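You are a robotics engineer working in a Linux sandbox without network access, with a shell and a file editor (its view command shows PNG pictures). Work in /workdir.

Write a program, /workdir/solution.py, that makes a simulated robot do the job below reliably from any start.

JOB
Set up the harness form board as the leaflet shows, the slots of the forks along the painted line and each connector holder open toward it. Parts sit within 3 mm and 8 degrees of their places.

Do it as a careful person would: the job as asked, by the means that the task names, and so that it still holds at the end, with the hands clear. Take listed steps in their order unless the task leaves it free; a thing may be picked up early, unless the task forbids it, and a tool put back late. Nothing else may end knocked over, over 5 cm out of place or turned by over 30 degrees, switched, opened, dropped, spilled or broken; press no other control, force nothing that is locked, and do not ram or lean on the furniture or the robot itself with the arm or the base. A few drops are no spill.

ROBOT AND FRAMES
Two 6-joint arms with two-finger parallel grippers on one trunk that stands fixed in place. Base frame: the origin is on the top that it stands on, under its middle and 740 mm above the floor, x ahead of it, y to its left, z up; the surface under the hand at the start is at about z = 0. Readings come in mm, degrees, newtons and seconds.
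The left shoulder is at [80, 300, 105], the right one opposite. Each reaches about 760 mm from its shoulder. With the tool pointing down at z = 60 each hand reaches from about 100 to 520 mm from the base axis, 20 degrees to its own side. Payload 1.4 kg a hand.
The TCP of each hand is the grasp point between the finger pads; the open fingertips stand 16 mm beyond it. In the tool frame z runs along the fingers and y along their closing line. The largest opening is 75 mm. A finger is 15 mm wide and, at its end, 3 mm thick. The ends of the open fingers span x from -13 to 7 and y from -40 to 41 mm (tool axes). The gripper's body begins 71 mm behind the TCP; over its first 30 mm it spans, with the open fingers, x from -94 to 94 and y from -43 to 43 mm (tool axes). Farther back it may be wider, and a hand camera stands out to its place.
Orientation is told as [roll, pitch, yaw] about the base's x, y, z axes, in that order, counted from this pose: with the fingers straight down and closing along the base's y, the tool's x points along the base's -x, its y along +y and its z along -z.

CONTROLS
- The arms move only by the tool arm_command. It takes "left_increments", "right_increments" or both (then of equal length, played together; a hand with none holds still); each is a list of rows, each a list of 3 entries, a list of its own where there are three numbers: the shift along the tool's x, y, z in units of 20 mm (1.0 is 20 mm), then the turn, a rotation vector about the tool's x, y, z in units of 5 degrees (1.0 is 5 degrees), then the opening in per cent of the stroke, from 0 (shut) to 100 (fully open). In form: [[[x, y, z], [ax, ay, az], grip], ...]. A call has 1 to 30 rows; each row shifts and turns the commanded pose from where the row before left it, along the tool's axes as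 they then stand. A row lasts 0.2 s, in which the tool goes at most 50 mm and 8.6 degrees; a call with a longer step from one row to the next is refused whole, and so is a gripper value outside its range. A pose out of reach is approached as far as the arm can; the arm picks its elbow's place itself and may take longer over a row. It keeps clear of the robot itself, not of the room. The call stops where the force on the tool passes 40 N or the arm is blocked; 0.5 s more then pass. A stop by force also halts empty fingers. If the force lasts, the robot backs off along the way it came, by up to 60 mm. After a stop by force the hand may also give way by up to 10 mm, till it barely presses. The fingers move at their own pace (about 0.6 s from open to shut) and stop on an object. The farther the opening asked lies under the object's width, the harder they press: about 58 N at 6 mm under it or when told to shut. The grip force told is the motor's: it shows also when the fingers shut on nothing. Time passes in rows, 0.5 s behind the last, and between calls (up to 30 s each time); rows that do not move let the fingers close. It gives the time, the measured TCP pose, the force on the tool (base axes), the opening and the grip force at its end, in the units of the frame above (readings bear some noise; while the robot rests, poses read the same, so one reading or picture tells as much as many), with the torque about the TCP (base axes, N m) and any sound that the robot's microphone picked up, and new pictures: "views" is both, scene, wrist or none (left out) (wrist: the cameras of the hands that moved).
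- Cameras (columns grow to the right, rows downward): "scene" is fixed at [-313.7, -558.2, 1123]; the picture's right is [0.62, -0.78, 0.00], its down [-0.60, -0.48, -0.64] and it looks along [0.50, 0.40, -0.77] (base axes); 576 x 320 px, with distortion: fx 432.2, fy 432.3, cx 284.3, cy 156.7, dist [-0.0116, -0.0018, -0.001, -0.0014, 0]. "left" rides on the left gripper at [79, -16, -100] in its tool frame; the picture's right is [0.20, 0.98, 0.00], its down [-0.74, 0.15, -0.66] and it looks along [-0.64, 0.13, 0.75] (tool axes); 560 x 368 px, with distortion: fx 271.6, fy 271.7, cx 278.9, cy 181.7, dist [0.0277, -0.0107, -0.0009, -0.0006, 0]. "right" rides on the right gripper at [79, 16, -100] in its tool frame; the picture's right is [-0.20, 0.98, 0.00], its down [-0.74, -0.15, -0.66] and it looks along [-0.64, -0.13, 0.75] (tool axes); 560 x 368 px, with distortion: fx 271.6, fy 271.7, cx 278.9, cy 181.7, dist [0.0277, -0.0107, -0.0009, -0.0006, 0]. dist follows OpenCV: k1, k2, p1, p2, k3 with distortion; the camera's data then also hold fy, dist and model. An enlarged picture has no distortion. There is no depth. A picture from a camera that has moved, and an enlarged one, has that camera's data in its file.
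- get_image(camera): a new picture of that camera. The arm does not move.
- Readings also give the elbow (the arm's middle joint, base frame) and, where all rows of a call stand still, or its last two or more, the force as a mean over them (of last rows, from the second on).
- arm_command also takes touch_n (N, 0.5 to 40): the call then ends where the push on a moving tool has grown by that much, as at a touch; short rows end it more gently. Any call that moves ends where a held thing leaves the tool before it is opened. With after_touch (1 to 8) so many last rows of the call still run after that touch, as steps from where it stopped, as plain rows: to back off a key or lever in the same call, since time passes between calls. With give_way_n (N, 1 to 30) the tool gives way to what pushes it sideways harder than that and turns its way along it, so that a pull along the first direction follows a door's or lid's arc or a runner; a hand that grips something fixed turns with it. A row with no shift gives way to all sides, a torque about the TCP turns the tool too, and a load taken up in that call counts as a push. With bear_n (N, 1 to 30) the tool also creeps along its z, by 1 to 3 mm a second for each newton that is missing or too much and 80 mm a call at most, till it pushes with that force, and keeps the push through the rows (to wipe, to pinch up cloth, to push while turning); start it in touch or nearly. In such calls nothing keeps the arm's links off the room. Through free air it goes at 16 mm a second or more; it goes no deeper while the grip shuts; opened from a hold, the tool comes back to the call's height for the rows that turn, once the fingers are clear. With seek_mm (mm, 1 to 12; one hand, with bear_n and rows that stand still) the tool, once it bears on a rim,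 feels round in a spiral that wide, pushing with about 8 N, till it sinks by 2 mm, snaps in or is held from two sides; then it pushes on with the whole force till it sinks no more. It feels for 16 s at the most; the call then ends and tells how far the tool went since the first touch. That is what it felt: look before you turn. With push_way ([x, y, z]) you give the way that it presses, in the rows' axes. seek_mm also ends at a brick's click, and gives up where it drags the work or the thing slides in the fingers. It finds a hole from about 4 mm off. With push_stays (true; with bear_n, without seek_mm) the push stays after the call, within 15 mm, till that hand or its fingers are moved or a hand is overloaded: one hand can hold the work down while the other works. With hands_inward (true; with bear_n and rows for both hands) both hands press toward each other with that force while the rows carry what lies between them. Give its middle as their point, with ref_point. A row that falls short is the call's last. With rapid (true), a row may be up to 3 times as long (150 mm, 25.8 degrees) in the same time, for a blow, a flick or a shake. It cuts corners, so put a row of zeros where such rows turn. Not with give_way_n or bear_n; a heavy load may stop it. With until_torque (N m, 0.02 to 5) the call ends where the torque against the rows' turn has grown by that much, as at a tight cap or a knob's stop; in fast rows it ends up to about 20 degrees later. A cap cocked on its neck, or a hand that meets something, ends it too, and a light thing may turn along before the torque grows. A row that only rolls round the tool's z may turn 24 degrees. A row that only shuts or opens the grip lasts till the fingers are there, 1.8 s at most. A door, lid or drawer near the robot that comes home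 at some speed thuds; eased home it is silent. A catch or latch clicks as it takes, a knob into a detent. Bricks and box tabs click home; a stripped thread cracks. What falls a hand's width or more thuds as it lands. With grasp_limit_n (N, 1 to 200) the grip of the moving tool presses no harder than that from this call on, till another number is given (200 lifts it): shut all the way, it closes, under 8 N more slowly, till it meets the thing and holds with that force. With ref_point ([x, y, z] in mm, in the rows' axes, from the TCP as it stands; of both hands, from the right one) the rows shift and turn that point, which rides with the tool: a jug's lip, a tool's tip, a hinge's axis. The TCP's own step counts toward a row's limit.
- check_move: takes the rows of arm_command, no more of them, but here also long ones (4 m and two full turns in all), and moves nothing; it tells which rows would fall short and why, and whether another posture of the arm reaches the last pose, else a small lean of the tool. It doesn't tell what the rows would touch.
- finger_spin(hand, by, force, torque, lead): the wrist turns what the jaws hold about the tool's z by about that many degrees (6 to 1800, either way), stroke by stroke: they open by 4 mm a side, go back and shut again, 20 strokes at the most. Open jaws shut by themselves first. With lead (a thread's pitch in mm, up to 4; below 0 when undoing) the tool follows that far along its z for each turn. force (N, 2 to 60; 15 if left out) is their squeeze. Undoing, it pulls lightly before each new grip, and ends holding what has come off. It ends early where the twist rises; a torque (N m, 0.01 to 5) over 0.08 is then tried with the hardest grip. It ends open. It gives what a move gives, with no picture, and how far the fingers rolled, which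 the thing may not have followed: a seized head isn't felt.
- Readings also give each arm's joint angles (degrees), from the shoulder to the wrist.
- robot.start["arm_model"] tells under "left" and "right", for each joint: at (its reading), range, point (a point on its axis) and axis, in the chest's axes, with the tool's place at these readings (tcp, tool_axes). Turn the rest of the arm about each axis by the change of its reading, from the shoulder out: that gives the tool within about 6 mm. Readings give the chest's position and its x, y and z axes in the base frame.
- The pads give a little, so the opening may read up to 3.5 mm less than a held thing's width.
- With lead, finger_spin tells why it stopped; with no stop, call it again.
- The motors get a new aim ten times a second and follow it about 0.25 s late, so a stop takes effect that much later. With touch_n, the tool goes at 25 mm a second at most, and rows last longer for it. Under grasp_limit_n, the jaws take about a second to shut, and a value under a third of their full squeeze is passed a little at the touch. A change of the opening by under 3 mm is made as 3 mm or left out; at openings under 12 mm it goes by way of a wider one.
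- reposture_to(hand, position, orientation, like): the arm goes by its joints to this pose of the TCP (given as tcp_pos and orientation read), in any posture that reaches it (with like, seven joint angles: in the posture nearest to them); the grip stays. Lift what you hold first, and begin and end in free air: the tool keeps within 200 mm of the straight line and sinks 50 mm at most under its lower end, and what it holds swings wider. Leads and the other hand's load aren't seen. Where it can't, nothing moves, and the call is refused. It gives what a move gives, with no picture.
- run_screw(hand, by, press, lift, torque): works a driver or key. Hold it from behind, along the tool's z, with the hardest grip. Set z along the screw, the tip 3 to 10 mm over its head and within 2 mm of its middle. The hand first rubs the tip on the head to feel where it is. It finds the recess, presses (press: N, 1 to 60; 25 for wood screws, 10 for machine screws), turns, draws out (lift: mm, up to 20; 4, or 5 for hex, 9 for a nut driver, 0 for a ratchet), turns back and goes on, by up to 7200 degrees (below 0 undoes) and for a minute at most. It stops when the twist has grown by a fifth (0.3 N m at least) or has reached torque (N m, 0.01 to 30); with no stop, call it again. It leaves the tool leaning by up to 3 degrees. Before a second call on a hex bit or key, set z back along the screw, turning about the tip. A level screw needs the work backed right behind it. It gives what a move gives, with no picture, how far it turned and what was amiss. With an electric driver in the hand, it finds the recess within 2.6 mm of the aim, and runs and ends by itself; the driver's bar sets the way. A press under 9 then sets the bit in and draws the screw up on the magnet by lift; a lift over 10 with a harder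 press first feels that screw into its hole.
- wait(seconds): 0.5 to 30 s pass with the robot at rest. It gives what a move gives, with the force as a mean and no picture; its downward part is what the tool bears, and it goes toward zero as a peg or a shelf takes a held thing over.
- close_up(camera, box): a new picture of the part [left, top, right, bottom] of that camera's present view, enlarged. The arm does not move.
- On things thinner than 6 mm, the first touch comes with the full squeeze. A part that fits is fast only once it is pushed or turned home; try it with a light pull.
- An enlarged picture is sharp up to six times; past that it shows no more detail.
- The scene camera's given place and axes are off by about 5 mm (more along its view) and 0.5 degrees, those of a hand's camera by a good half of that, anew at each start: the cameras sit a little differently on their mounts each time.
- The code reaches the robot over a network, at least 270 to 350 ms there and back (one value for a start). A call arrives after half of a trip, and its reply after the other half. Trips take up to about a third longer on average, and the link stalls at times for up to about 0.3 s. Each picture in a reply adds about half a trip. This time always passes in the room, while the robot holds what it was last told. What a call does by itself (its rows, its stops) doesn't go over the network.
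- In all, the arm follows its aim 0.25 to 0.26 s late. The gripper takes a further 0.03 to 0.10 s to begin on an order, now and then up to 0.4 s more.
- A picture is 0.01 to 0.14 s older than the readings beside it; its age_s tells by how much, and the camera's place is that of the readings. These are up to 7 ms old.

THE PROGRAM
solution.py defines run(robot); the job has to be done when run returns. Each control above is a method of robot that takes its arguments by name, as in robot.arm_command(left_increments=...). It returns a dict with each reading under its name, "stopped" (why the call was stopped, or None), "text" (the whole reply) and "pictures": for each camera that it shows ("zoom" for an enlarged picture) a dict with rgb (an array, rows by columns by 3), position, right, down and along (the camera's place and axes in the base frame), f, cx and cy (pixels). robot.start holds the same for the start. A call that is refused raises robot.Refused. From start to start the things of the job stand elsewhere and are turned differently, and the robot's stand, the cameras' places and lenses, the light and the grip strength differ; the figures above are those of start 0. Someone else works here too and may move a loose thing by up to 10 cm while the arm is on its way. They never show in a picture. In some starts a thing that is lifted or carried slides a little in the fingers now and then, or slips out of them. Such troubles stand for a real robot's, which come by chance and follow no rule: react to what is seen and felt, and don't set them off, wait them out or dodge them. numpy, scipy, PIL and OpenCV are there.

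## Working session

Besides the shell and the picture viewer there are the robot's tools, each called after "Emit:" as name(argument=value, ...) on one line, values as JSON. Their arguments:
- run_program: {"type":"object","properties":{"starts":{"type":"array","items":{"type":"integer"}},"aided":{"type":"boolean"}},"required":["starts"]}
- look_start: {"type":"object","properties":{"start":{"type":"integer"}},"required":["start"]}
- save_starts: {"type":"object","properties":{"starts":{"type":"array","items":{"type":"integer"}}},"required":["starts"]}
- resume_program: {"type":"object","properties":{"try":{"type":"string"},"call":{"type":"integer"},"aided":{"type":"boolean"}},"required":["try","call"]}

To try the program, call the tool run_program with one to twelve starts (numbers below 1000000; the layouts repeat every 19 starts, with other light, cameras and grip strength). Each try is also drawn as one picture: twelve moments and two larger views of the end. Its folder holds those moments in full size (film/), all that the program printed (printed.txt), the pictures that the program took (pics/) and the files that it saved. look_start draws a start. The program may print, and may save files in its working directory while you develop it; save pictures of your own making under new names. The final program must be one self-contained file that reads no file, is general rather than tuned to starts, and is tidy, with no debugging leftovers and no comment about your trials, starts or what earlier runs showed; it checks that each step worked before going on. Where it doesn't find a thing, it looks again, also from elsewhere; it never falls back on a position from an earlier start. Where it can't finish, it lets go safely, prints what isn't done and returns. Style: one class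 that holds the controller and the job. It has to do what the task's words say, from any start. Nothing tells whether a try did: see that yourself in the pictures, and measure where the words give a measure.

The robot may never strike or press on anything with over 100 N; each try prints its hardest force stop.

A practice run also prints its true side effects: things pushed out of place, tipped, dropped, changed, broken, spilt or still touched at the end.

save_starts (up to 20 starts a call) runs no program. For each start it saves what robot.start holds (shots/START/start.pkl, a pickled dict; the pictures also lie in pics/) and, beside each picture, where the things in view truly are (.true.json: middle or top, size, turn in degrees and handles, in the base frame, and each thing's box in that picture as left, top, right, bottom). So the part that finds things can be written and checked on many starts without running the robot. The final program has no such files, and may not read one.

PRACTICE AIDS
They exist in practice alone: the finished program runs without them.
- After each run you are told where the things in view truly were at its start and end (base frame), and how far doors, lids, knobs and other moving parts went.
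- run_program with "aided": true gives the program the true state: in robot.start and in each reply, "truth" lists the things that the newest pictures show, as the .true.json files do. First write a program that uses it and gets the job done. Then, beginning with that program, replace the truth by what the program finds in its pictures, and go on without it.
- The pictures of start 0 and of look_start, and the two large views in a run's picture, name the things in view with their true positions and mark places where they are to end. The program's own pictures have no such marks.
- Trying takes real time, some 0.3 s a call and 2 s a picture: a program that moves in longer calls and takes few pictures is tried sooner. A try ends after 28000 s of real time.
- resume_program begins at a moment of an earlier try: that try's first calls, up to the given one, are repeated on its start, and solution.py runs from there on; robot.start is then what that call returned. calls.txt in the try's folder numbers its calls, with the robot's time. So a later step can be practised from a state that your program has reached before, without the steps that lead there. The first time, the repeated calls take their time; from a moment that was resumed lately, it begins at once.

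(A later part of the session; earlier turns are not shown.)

Emit:
run_program(starts=[7013,7014,7015,7016,7017,7018,7019,81123,90417,64208], aided=false)

```text
start 7013: the program ran to its end; ended at 749 s after 468 calls; force stops 0; side effects: none; picture: runs/032_start7013/film.png
truly, at the start (base frame, mm): routing fork middle [259.0, 253.0, 31.0], turned 146.0 degrees; routing fork middle [515.0, 378.0, 31.0], turned -132.0 degrees; routing fork middle [112.0, -153.0, 31.0], turned 178.0 degrees; routing fork middle [247.0, -356.0, 31.0], turned -97.0 degrees; corner post middle [479.0, 143.0, 11.0], turned 95.0 degrees; corner post middle [467.0, 364.0, 31.0], turned -26.0 degrees; corner post middle [152.0, -88.0, 31.0], turned 69.0 degrees; red connector holder middle [160.0, 284.0, 22.0], turned 7.0 degrees; black connector holder middle [494.0, -90.0, 22.0], turned 167.0 degrees; peg block middle [372.0, -255.0, 11.0], turned -84.0 degrees; peg block middle [309.0, 332.0, 11.0], turned -84.0 degrees; orange fuse middle [387.0, -485.0, 25.0], turned -84.0 degrees; green fuse middle [337.0, -490.0, 25.0], turned -84.0 degrees; yellow fuse middle [288.0, -495.0, 25.0], turned -84.0 degrees; red fuse middle [391.0, -524.0, 25.0], turned -84.0 degrees; green fuse middle [342.0, -530.0, 25.0], turned -84.0 degrees
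truly, at the end (base frame, mm): routing fork middle [312.0, 114.0, 36.0], turned 96.0 degrees; routing fork middle [320.0, 36.0, 36.0], turned 96.0 degrees; routing fork middle [251.0, 29.0, 36.0], turned -83.0 degrees; routing fork middle [259.0, -49.0, 36.0], turned 97.0 degrees; corner post middle [242.0, 106.0, 36.0], turned -82.0 degrees; corner post middle [399.0, -34.0, 36.0], turned -84.0 degrees; corner post middle [329.0, -41.0, 36.0], turned 96.0 degrees; red connector holder middle [304.0, 192.0, 27.0], turned -84.0 degrees; green connector holder middle [407.0, -111.0, 27.0], turned 96.0 degrees; black connector holder middle [268.0, -126.0, 27.0], turned 96.0 degrees; peg block middle [309.0, 332.0, 11.0], turned -84.0 degrees; peg block middle [372.0, -255.0, 11.0], turned -84.0 degrees; yellow fuse middle [288.0, -495.0, 25.0], turned -84.0 degrees; green fuse middle [337.0, -490.0, 25.0], turned -84.0 degrees; orange fuse middle [387.0, -485.0, 25.0], turned -84.0 degrees; yellow fuse middle [292.0, -535.0, 25.0], turned -84.0 degrees
Starting the step afresh: a part slipped out of the fingers

start 7014: the program ran to its end; ended at 636 s after 398 calls; force stops 0; side effects: none; picture: runs/032_start7014/film.png
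truly, at the start (base frame, mm): routing fork middle [380.0, 656.0, 31.0], turned -180.0 degrees; routing fork middle [160.0, 666.0, 31.0], turned 123.0 degrees; routing fork middle [540.0, 60.0, 8.0], turned 171.0 degrees; corner post middle [190.0, 438.0, 31.0], turned -173.0 degrees; corner post middle [471.0, 837.0, 31.0], turned -105.0 degrees; corner post middle [202.0, 232.0, 31.0], turned 66.0 degrees; red connector holder middle [68.0, 629.0, 22.0], turned 141.0 degrees; green connector holder middle [460.0, 323.0, 22.0], turned -83.0 degrees; black connector holder middle [149.0, 253.0, 22.0], turned -176.0 degrees; fuse box cover middle [368.0, -323.0, 31.0], turned -91.0 degrees; blue fuse middle [312.0, -157.0, 25.0], turned -91.0 degrees; fuse box leaflet middle [602.0, -329.0, 133.0], turned -91.0 degrees; fuse box middle [233.0, -320.0, 15.0], turned -91.0 degrees; peg block middle [393.0, 117.0, 11.0], turned -112.0 degrees; orange fuse middle [262.0, -156.0, 25.0], turned -91.0 degrees; red fuse middle [313.0, -117.0, 25.0], turned -91.0 degrees
truly, at the end (base frame, mm): routing fork middle [317.0, 526.0, 36.0], turned -92.0 degrees; routing fork middle [245.0, 449.0, 36.0], turned 88.0 degrees; routing fork middle [315.0, 448.0, 36.0], turned 88.0 degrees; routing fork middle [243.0, 372.0, 36.0], turned -91.0 degrees; corner post middle [313.0, 370.0, 36.0], turned 179.0 degrees; corner post middle [384.0, 369.0, 36.0], turned 178.0 degrees; corner post middle [247.0, 527.0, 36.0], turned 88.0 degrees; red connector holder middle [319.0, 604.0, 27.0], turned -91.0 degrees; green connector holder middle [382.0, 291.0, 27.0], turned 88.0 degrees; black connector holder middle [242.0, 294.0, 27.0], turned 89.0 degrees; fuse box middle [233.0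, -320.0, 15.0], turned -91.0 degrees; fuse box cover middle [368.0, -323.0, 31.0], turned -91.0 degrees; orange fuse middle [262.0, -156.0, 25.0], turned -91.0 degrees; yellow fuse middle [212.0, -155.0, 25.0], turned -91.0 degrees; blue fuse middle [312.0, -157.0, 25.0], turned -91.0 degrees; green fuse middle [263.0, -116.0, 25.0], turned -91.0 degrees

start 7015: the program ran to its end; ended at 696 s after 448 calls; force stops 0; side effects: none; picture: runs/032_start7015/film.png
truly, at the start (base frame, mm): routing fork middle [478.0, 256.0, 8.0], turned -179.0 degrees; routing fork middle [85.0, -20.0, 31.0], turned 55.0 degrees; routing fork middle [339.0, -461.0, 31.0], turned -166.0 degrees; routing fork middle [418.0, -462.0, 31.0], turned -15.0 degrees; corner post middle [449.0, 295.0, 31.0], turned -144.0 degrees; corner post middle [519.0, -280.0, 31.0], turned 95.0 degrees; red connector holder middle [283.0, 174.0, 15.0], turned 166.0 degrees; green connector holder middle [375.0, -269.0, 15.0], turned -50.0 degrees; black connector holder middle [184.0, -241.0, 22.0], turned 73.0 degrees; peg block middle [353.0, -351.0, 11.0], turned -87.0 degrees; peg block middle [318.0, 271.0, 11.0], turned -85.0 degrees; orange fuse middle [354.0, -581.0, 25.0], turned -87.0 degrees; green fuse middle [304.0, -583.0, 25.0], turned -87.0 degrees; form board leaflet middle [573.0, -13.0, 133.0], turned -82.0 degrees; yellow fuse middle [254.0, -586.0, 25.0], turned -87.0 degrees; red fuse middle [356.0, -621.0, 25.0], turned -87.0 degrees
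truly, at the end (base frame, mm): routing fork middle [315.0, 21.0, 36.0], turned -88.0 degrees; routing fork middle [252.0, -138.0, 36.0], turned 93.0 degrees; routing fork middle [319.0, -57.0, 36.0], turned -87.0 degrees; routing fork middle [249.0, -60.0, 36.0], turned 93.0 degrees; corner post middle [245.0, 18.0, 36.0], turned -177.0 degrees; corner post middle [322.0, -135.0, 36.0], turned 94.0 degrees; corner post middle [392.0, -132.0, 36.0], turned 93.0 degrees; red connector holder middle [311.0, 99.0, 27.0], turned -88.0 degrees; green connector holder middle [396.0, -210.0, 27.0], turned 93.0 degrees; black connector holder middle [256.0, -217.0, 27.0], turned 93.0 degrees; peg block middle [318.0, 272.0, 11.0], turned -85.0 degrees; peg block middle [353.0, -351.0, 11.0], turned -87.0 degrees; yellow fuse middle [254.0, -586.0, 25.0], turned -87.0 degrees; green fuse middle [304.0, -583.0, 25.0], turned -87.0 degrees; orange fuse middle [354.0, -581.0, 25.0], turned -87.0 degrees; yellow fuse middle [256.0, -626.0, 25.0], turned -87.0 degrees

start 7016: the program ran to its end; ended at 612 s after 413 calls; force stops 0; side effects: none; picture: runs/032_start7016/film.png
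truly, at the start (base frame, mm): routing fork middle [128.0, 712.0, 31.0], turned 128.0 degrees; routing fork middle [85.0, 549.0, 31.0], turned -104.0 degrees; routing fork middle [125.0, 36.0, 31.0], turned -97.0 degrees; routing fork middle [145.0, 283.0, 31.0], turned -169.0 degrees; corner post middle [167.0, 417.0, 11.0], turned 102.0 degrees; corner post middle [510.0, 649.0, 31.0], turned 87.0 degrees; corner post middle [180.0, 232.0, 31.0], turned -97.0 degrees; green connector holder middle [394.0, 128.0, 22.0], turned -54.0 degrees; black connector holder middle [221.0, -71.0, 22.0], turned 14.0 degrees; blue fuse middle [327.0, -257.0, 25.0], turned -90.0 degrees; fuse box cover middle [388.0, -422.0, 31.0], turned -90.0 degrees; orange fuse middle [277.0, -258.0, 25.0], turned -90.0 degrees; form board leaflet middle [563.0, 376.0, 133.0], turned -85.0 degrees; fuse block middle [277.0, -218.0, 10.0], turned -90.0 degrees; yellow fuse middle [226.0, -178.0, 25.0], turned -90.0 degrees; fuse box leaflet middle [622.0, -420.0, 133.0], turned -90.0 degrees
truly, at the end (base frame, mm): routing fork middle [311.0, 426.0, 36.0], turned 90.0 degrees; routing fork middle [312.0, 348.0, 36.0], turned -90.0 degrees; routing fork middle [242.0, 347.0, 36.0], turned 90.0 degrees; routing fork middle [242.0, 269.0, 36.0], turned -89.0 degrees; corner post middle [312.0, 269.0, 36.0], turned -89.0 degrees; corner post middle [383.0, 270.0, 36.0], turned 88.0 degrees; corner post middle [241.0, 425.0, 36.0], turned -90.0 degrees; red connector holder middle [310.0, 504.0, 27.0], turned -89.0 degrees; green connector holder middle [383.0, 192.0, 27.0], turned 91.0 degrees; black connector holder middle [244.0, 191.0, 27.0], turned 91.0 degrees; yellow fuse middle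 [227.0, -258.0, 25.0], turned -90.0 degrees; orange fuse middle [277.0, -258.0, 25.0], turned -90.0 degrees; yellow fuse middle [227.0, -218.0, 25.0], turned -90.0 degrees; green fuse middle [277.0, -218.0, 25.0], turned -90.0 degrees; blue fuse middle [327.0, -257.0, 25.0], turned -90.0 degrees; red fuse middle [327.0, -217.0, 25.0], turned -90.0 degrees

start 7017: the program ran to its end; ended at 694 s after 424 calls; force stops 0; side effects: none; picture: runs/032_start7017/film.png
truly, at the start (base frame, mm): routing fork middle [133.0, 227.0, 31.0], turned -68.0 degrees; routing fork middle [444.0, 437.0, 8.0], turned 94.0 degrees; routing fork middle [553.0, -279.0, 31.0], turned -102.0 degrees; routing fork middle [510.0, -162.0, 8.0], turned -12.0 degrees; corner post middle [260.0, 248.0, 31.0], turned 90.0 degrees; corner post middle [524.0, 296.0, 31.0], turned -38.0 degrees; corner post middle [490.0, -206.0, 31.0], turned 100.0 degrees; green connector holder middle [190.0, 78.0, 22.0], turned -13.0 degrees; black connector holder middle [351.0, -224.0, 19.0], turned 17.0 degrees; peg block middle [386.0, 315.0, 11.0], turned -91.0 degrees; peg block middle [363.0, -293.0, 11.0], turned -90.0 degrees; orange fuse middle [354.0, -523.0, 25.0], turned -90.0 degrees; yellow fuse middle [254.0, -523.0, 25.0], turned -90.0 degrees; green fuse middle [304.0, -563.0, 25.0], turned -90.0 degrees; fuse block middle [304.0, -563.0, 10.0], turned -90.0 degrees; yellow fuse middle [254.0, -563.0, 25.0], turned -90.0 degrees
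truly, at the end (base frame, mm): routing fork middle [274.0, 2.0, 36.0], turned 90.0 degrees; routing fork middle [344.0, 80.0, 36.0], turned 90.0 degrees; routing fork middle [343.0, 2.0, 36.0], turned -89.0 degrees; routing fork middle [274.0, -76.0, 36.0], turned -90.0 degrees; corner post middle [273.0, 80.0, 36.0], turned 89.0 degrees; corner post middle [343.0, -76.0, 36.0], turned -91.0 degrees; corner post middle [413.0, -76.0, 36.0], turned 92.0 degrees; red connector holder middle [343.0, 158.0, 27.0], turned -90.0 degrees; green connector holder middle [413.0, -154.0, 27.0], turned 90.0 degrees; black connector holder middle [273.0, -153.0, 27.0], turned 90.0 degrees; peg block middle [363.0, -293.0, 11.0], turned -90.0 degrees; peg block middle [386.0, 315.0, 11.0], turned -91.0 degrees; yellow fuse middle [254.0, -523.0, 25.0], turned -90.0 degrees; green fuse middle [304.0, -523.0, 25.0], turned -90.0 degrees; orange fuse middle [354.0, -523.0, 25.0], turned -90.0 degrees; yellow fuse middle [254.0, -563.0, 25.0], turned -90.0 degrees

start 7018: the program ran to its end; ended at 691 s after 434 calls; force stops 0; side effects: none; picture: runs/032_start7018/film.png
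truly, at the start (base frame, mm): routing fork middle [549.0, 170.0, 31.0], turned 93.0 degrees; routing fork middle [475.0, -34.0, 31.0], turned 19.0 degrees; routing fork middle [252.0, -584.0, 31.0], turned 130.0 degrees; routing fork middle [456.0, -174.0, 13.0], turned 69.0 degrees; corner post middle [478.0, 43.0, 31.0], turned 148.0 degrees; corner post middle [516.0, -180.0, 11.0], turned 90.0 degrees; corner post middle [442.0, -303.0, 31.0], turned -157.0 degrees; red connector holder middle [83.0, 114.0, 22.0], turned -179.0 degrees; green connector holder middle [564.0, -421.0, 22.0], turned 6.0 degrees; black connector holder middle [468.0, -500.0, 22.0], turned 65.0 degrees; peg block middle [343.0, -432.0, 11.0], turned -88.0 degrees; peg block middle [326.0, 157.0, 11.0], turned -88.0 degrees; form board leaflet middle [645.0, -107.0, 133.0], turned -88.0 degrees; orange fuse middle [340.0, -663.0, 25.0], turned -88.0 degrees; green fuse middle [290.0, -664.0, 25.0], turned -88.0 degrees; yellow fuse middle [240.0, -666.0, 25.0], turned -88.0 degrees
truly, at the end (base frame, mm): routing fork middle [312.0, -60.0, 36.0], turned 91.0 degrees; routing fork middle [244.0, -140.0, 36.0], turned 92.0 degrees; routing fork middle [247.0, -218.0, 36.0], turned -88.0 degrees; routing fork middle [315.0, -138.0, 36.0], turned 91.0 degrees; corner post middle [317.0, -217.0, 36.0], turned 91.0 degrees; corner post middle [242.0, -62.0, 36.0], turned 91.0 degrees; corner post middle [387.0, -214.0, 36.0], turned -179.0 degrees; red connector holder middle [310.0, 17.0, 27.0], turned -88.0 degrees; green connector holder middle [389.0, -292.0, 27.0], turned 92.0 degrees; black connector holder middle [249.0, -296.0, 27.0], turned 91.0 degrees; peg block middle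 [343.0, -432.0, 11.0], turned -88.0 degrees; peg block middle [326.0, 157.0, 11.0], turned -88.0 degrees

start 7019: the program ran to its end; ended at 744 s after 489 calls; force stops 0; side effects: none; picture: runs/032_start7019/film.png
truly, at the start (base frame, mm): routing fork middle [346.0, 185.0, 31.0], turned 96.0 degrees; routing fork middle [475.0, 135.0, 31.0], turned 38.0 degrees; routing fork middle [85.0, 16.0, 8.0], turned 43.0 degrees; routing fork middle [453.0, -252.0, 31.0], turned -69.0 degrees; corner post middle [106.0, 137.0, 31.0], turned -139.0 degrees; corner post middle [488.0, 307.0, 31.0], turned -4.0 degrees; corner post middle [229.0, -253.0, 31.0], turned -107.0 degrees; red connector holder middle [172.0, 40.0, 15.0], turned -73.0 degrees; green connector holder middle [143.0, -163.0, 22.0], turned 118.0 degrees; black connector holder middle [443.0, -91.0, 22.0], turned 125.0 degrees; peg block middle [350.0, 272.0, 11.0], turned -93.0 degrees; peg block middle [321.0, -317.0, 11.0], turned -93.0 degrees; form board leaflet middle [621.0, 37.0, 133.0], turned -89.0 degrees
truly, at the end (base frame, mm): routing fork middle [245.0, -18.0, 36.0], turned 87.0 degrees; routing fork middle [315.0, -21.0, 36.0], turned -94.0 degrees; routing fork middle [319.0, 57.0, 36.0], turned -93.0 degrees; routing fork middle [242.0, -96.0, 36.0], turned 88.0 degrees; corner post middle [311.0, -99.0, 36.0], turned 178.0 degrees; corner post middle [250.0, 60.0, 36.0], turned -4.0 degrees; corner post middle [382.0, -102.0, 36.0], turned -92.0 degrees; red connector holder middle [323.0, 134.0, 27.0], turned -93.0 degrees; green connector holder middle [377.0, -181.0, 27.0], turned 87.0 degrees; black connector holder middle [238.0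, -174.0, 27.0], turned 87.0 degrees; peg block middle [321.0, -317.0, 11.0], turned -93.0 degrees; peg block middle [350.0, 272.0, 11.0], turned -93.0 degrees

start 81123: the program ran to its end; ended at 719 s after 438 calls; force stops 0; side effects: none; picture: runs/032_start81123/film.png
truly, at the start (base frame, mm): routing fork middle [166.0, 191.0, 31.0], turned -127.0 degrees; routing fork middle [156.0, -72.0, 31.0], turned 39.0 degrees; routing fork middle [461.0, -268.0, 13.0], turned -41.0 degrees; routing fork middle [379.0, -488.0, 31.0], turned -100.0 degrees; corner post middle [437.0, 282.0, 31.0], turned -169.0 degrees; corner post middle [485.0, 253.0, 31.0], turned -26.0 degrees; corner post middle [320.0, -301.0, 31.0], turned -176.0 degrees; red connector holder middle [195.0, 103.0, 22.0], turned 87.0 degrees; green connector holder middle [476.0, -211.0, 16.0], turned 119.0 degrees; black connector holder middle [206.0, -425.0, 22.0], turned -141.0 degrees; peg block middle [417.0, -386.0, 11.0], turned -81.0 degrees; peg block middle [331.0, 200.0, 11.0], turned -87.0 degrees; form board leaflet middle [623.0, -12.0, 133.0], turned -89.0 degrees; fuse block middle [320.0, -662.0, 10.0], turned -87.0 degrees; blue fuse middle [372.0, -699.0, 25.0], turned -87.0 degrees
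truly, at the end (base frame, mm): routing fork middle [258.0, -100.0, 36.0], turned 93.0 degrees; routing fork middle [323.0, -18.0, 36.0], turned 94.0 degrees; routing fork middle [327.0, -96.0, 36.0], turned -86.0 degrees; routing fork middle [262.0, -178.0, 36.0], turned 94.0 degrees; corner post middle [253.0, -22.0, 36.0], turned -175.0 degrees; corner post middle [332.0, -174.0, 36.0], turned -86.0 degrees; corner post middle [402.0, -170.0, 36.0], turned -177.0 degrees; red connector holder middle [318.0, 59.0, 27.0], turned -86.0 degrees; green connector holder middle [406.0, -248.0, 27.0], turned 93.0 degrees; black connector holder middle [266.0, -256.0, 27.0], turned 93.0 degrees; peg block middle [331.0, 200.0, 11.0], turned -87.0 degrees; peg block middle [417.0, -386.0, 11.0], turned -81.0 degrees; yellow fuse middle [268.0, -625.0, 25.0], turned -87.0 degrees

start 90417: the program ran to its end; ended at 755 s after 489 calls; force stops 0; side effects: none; picture: runs/032_start90417/film.png
truly, at the start (base frame, mm): routing fork middle [570.0, 592.0, 31.0], turned -92.0 degrees; routing fork middle [176.0, 548.0, 31.0], turned 4.0 degrees; routing fork middle [192.0, -51.0, 31.0], turned -102.0 degrees; routing fork middle [479.0, 131.0, 31.0], turned -17.0 degrees; corner post middle [100.0, 501.0, 31.0], turned 112.0 degrees; corner post middle [505.0, 683.0, 31.0], turned -135.0 degrees; corner post middle [313.0, -91.0, 31.0], turned 36.0 degrees; red connector holder middle [502.0, 294.0, 22.0], turned 73.0 degrees; green connector holder middle [218.0, 77.0, 15.0], turned -123.0 degrees; black connector holder middle [177.0, 234.0, 15.0], turned 74.0 degrees; blue fuse middle [298.0, -299.0, 25.0], turned -95.0 degrees; red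 fuse middle [301.0, -260.0, 25.0], turned -95.0 degrees; orange fuse middle [305.0, -220.0, 25.0], turned -95.0 degrees; orange fuse middle [248.0, -295.0, 25.0], turned -95.0 degrees; green fuse middle [251.0, -255.0, 25.0], turned -95.0 degrees; green fuse middle [255.0, -216.0, 25.0], turned -95.0 degrees
truly, at the end (base frame, mm): routing fork middle [344.0, 382.0, 36.0], turned -95.0 degrees; routing fork middle [268.0, 310.0, 36.0], turned -95.0 degrees; routing fork middle [337.0, 304.0, 36.0], turned -95.0 degrees; routing fork middle [262.0, 233.0, 36.0], turned -95.0 degrees; corner post middle [401.0, 221.0, 36.0], turned 86.0 degrees; corner post middle [275.0, 388.0, 36.0], turned 176.0 degrees; corner post middle [331.0, 227.0, 36.0], turned 86.0 degrees; red connector holder middle [350.0, 460.0, 27.0], turned -94.0 degrees; green connector holder middle [395.0, 143.0, 27.0], turned 85.0 degrees; black connector holder middle [255.0, 155.0, 27.0], turned 85.0 degrees; orange fuse middle [248.0, -295.0, 25.0], turned -95.0 degrees; blue fuse middle [298.0, -299.0, 25.0], turned -95.0 degrees; green fuse middle [251.0, -255.0, 25.0], turned -95.0 degrees; yellow fuse middle [198.0, -291.0, 25.0], turned -95.0 degrees; red fuse middle [301.0, -260.0, 25.0], turned -95.0 degrees; yellow fuse middle [202.0, -251.0, 25.0], turned -95.0 degrees

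start 64208: the program ran to its end; ended at 673 s after 441 calls; force stops 0; side effects: none; picture: runs/032_start64208/film.png
truly, at the start (base frame, mm): routing fork middle [549.0, 170.0, 31.0], turned 93.0 degrees; routing fork middle [475.0, -34.0, 31.0], turned 19.0 degrees; routing fork middle [252.0, -584.0, 31.0], turned 130.0 degrees; routing fork middle [456.0, -174.0, 13.0], turned 69.0 degrees; corner post middle [478.0, 43.0, 31.0], turned 148.0 degrees; corner post middle [516.0, -180.0, 11.0], turned 90.0 degrees; corner post middle [442.0, -303.0, 31.0], turned -157.0 degrees; red connector holder middle [83.0, 114.0, 22.0], turned -179.0 degrees; green connector holder middle [564.0, -421.0, 22.0], turned 6.0 degrees; black connector holder middle [468.0, -500.0, 22.0], turned 65.0 degrees; peg block middle [343.0, -432.0, 11.0], turned -88.0 degrees; peg block middle [326.0, 157.0, 11.0], turned -88.0 degrees; form board leaflet middle [645.0, -107.0, 133.0], turned -88.0 degrees; orange fuse middle [340.0, -663.0, 25.0], turned -88.0 degrees; green fuse middle [290.0, -664.0, 25.0], turned -88.0 degrees; yellow fuse middle [240.0, -666.0, 25.0], turned -88.0 degrees
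truly, at the end (base frame, mm): routing fork middle [313.0, -60.0, 36.0], turned 92.0 degrees; routing fork middle [244.0, -140.0, 36.0], turned 93.0 degrees; routing fork middle [247.0, -218.0, 36.0], turned -88.0 degrees; routing fork middle [314.0, -138.0, 36.0], turned 91.0 degrees; corner post middle [387.0, -214.0, 36.0], turned 93.0 degrees; corner post middle [242.0, -62.0, 36.0], turned 91.0 degrees; corner post middle [317.0, -216.0, 36.0], turned -177.0 degrees; red connector holder middle [310.0, 17.0, 27.0], turned -88.0 degrees; green connector holder middle [389.0, -292.0, 27.0], turned 92.0 degrees; black connector holder middle [249.0, -296.0, 27.0], turned 92.0 degrees; peg block middle [326.0, 157.0, 11.0], turned -88.0 degrees; peg block middle [343.0, -432.0, 11.0], turned -88.0 degrees
```

```bash
cd /workdir && python chk.py <<'E'
7013 312 114 36 96 320 36 36 96 251 29 36 -83 259 -49 36 97 242 106 36 -82 399 -34 36 -84 329 -41 36 96 304 192 27 -84 407 -111 27 96 268 -126 27 96
7014 317 526 36 -92 245 449 36 88 315 448 36 88 243 372 36 -91 313 370 36 179 384 369 36 178 247 527 36 88 319 604 27 -91 382 291 27 88 242 294 27 89
7015 315 21 36 -88 252 -138 36 93 319 -57 36 -87 249 -60 36 93 245 18 36 -177 322 -135 36 94 392 -132 36 93 311 99 27 -88 396 -210 27 93 256 -217 27 93
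7016 311 426 36 90 312 348 36 -90 242 347 36 90 242 269 36 -89 312 269 36 -89 383 270 36 88 241 425 36 -90 310 504 27 -89 383 192 27 91 244 191 27 91
7017 274 2 36 90 344 80 36 90 343 2 36 -89 274 -76 36 -90 273 80 36 89 343 -76 36 -91 413 -76 36 92 343 158 27 -90 413 -154 27 90 273 -153 27 90
7018 312 -60 36 91 244 -140 36 92 247 -218 36 -88 315 -138 36 91 317 -217 36 91 242 -62 36 91 387 -214 36 -179 310 17 27 -88 389 -292 27 92 249 -296 27 91
7019 245 -18 36 87 315 -21 36 -94 319 57 36 -93 242 -96 36 88 311 -99 36 178 250 60 36 -4 382 -102 36 -92 323 134 27 -93 377 -181 27 87 238 -174 27 87
81123 258 -100 36 93 323 -18 36 94 327 -96 36 -86 262 -178 36 94 253 -22 36 -175 332 -174 36 -86 402 -170 36 -177 318 59 27 -86 406 -248 27 93 266 -256 27 93
90417 344 382 36 -95 268 310 36 -95 337 304 36 -95 262 233 36 -95 401 221 36 86 275 388 36 176 331 227 36 86 350 460 27 -94 395 143 27 85 255 155 27 85
64208 313 -60 36 92 244 -140 36 93 247 -218 36 -88 314 -138 36 91 387 -214 36 93 242 -62 36 91 317 -216 36 -177 310 17 27 -88 389 -292 27 92 249 -296 27 92
E
grep -c . runs/029_*/printed.txt runs/030_*/printed.txt runs/032_*/printed.txt | grep -v ':0'; cmp solution.py runs/032_start64208/solution.py && cmp solution.py sol_029.py && echo "solution.py is the tested file"
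```

```text
7013 holes 10 max xy 0.7  max z 0.0  max turn 0.8
7014 holes 10 max xy 0.7  max z 0.0  max turn 0.8
7015 holes 10 max xy 0.9  max z 0.0  max turn 0.7
7016 holes 10 max xy 0.8  max z 0.0  max turn 0.6
7017 holes 10 max xy 0.9  max z 0.0  max turn 1.1
7018 holes 10 max xy 0.9  max z 0.0  max turn 0.7
7019 holes 10 max xy 0.9  max z 0.0  max turn 1.2
81123 holes 10 max xy 0.7  max z 0.0  max turn 0.7
90417 holes 10 max xy 0.8  max z 0.0  max turn 0.7
64208 holes 10 max xy 0.8  max z 0.0  max turn 1.3
runs/030_start5059/printed.txt:1
runs/032_start7013/printed.txt:1
solution.py is the tested file
```

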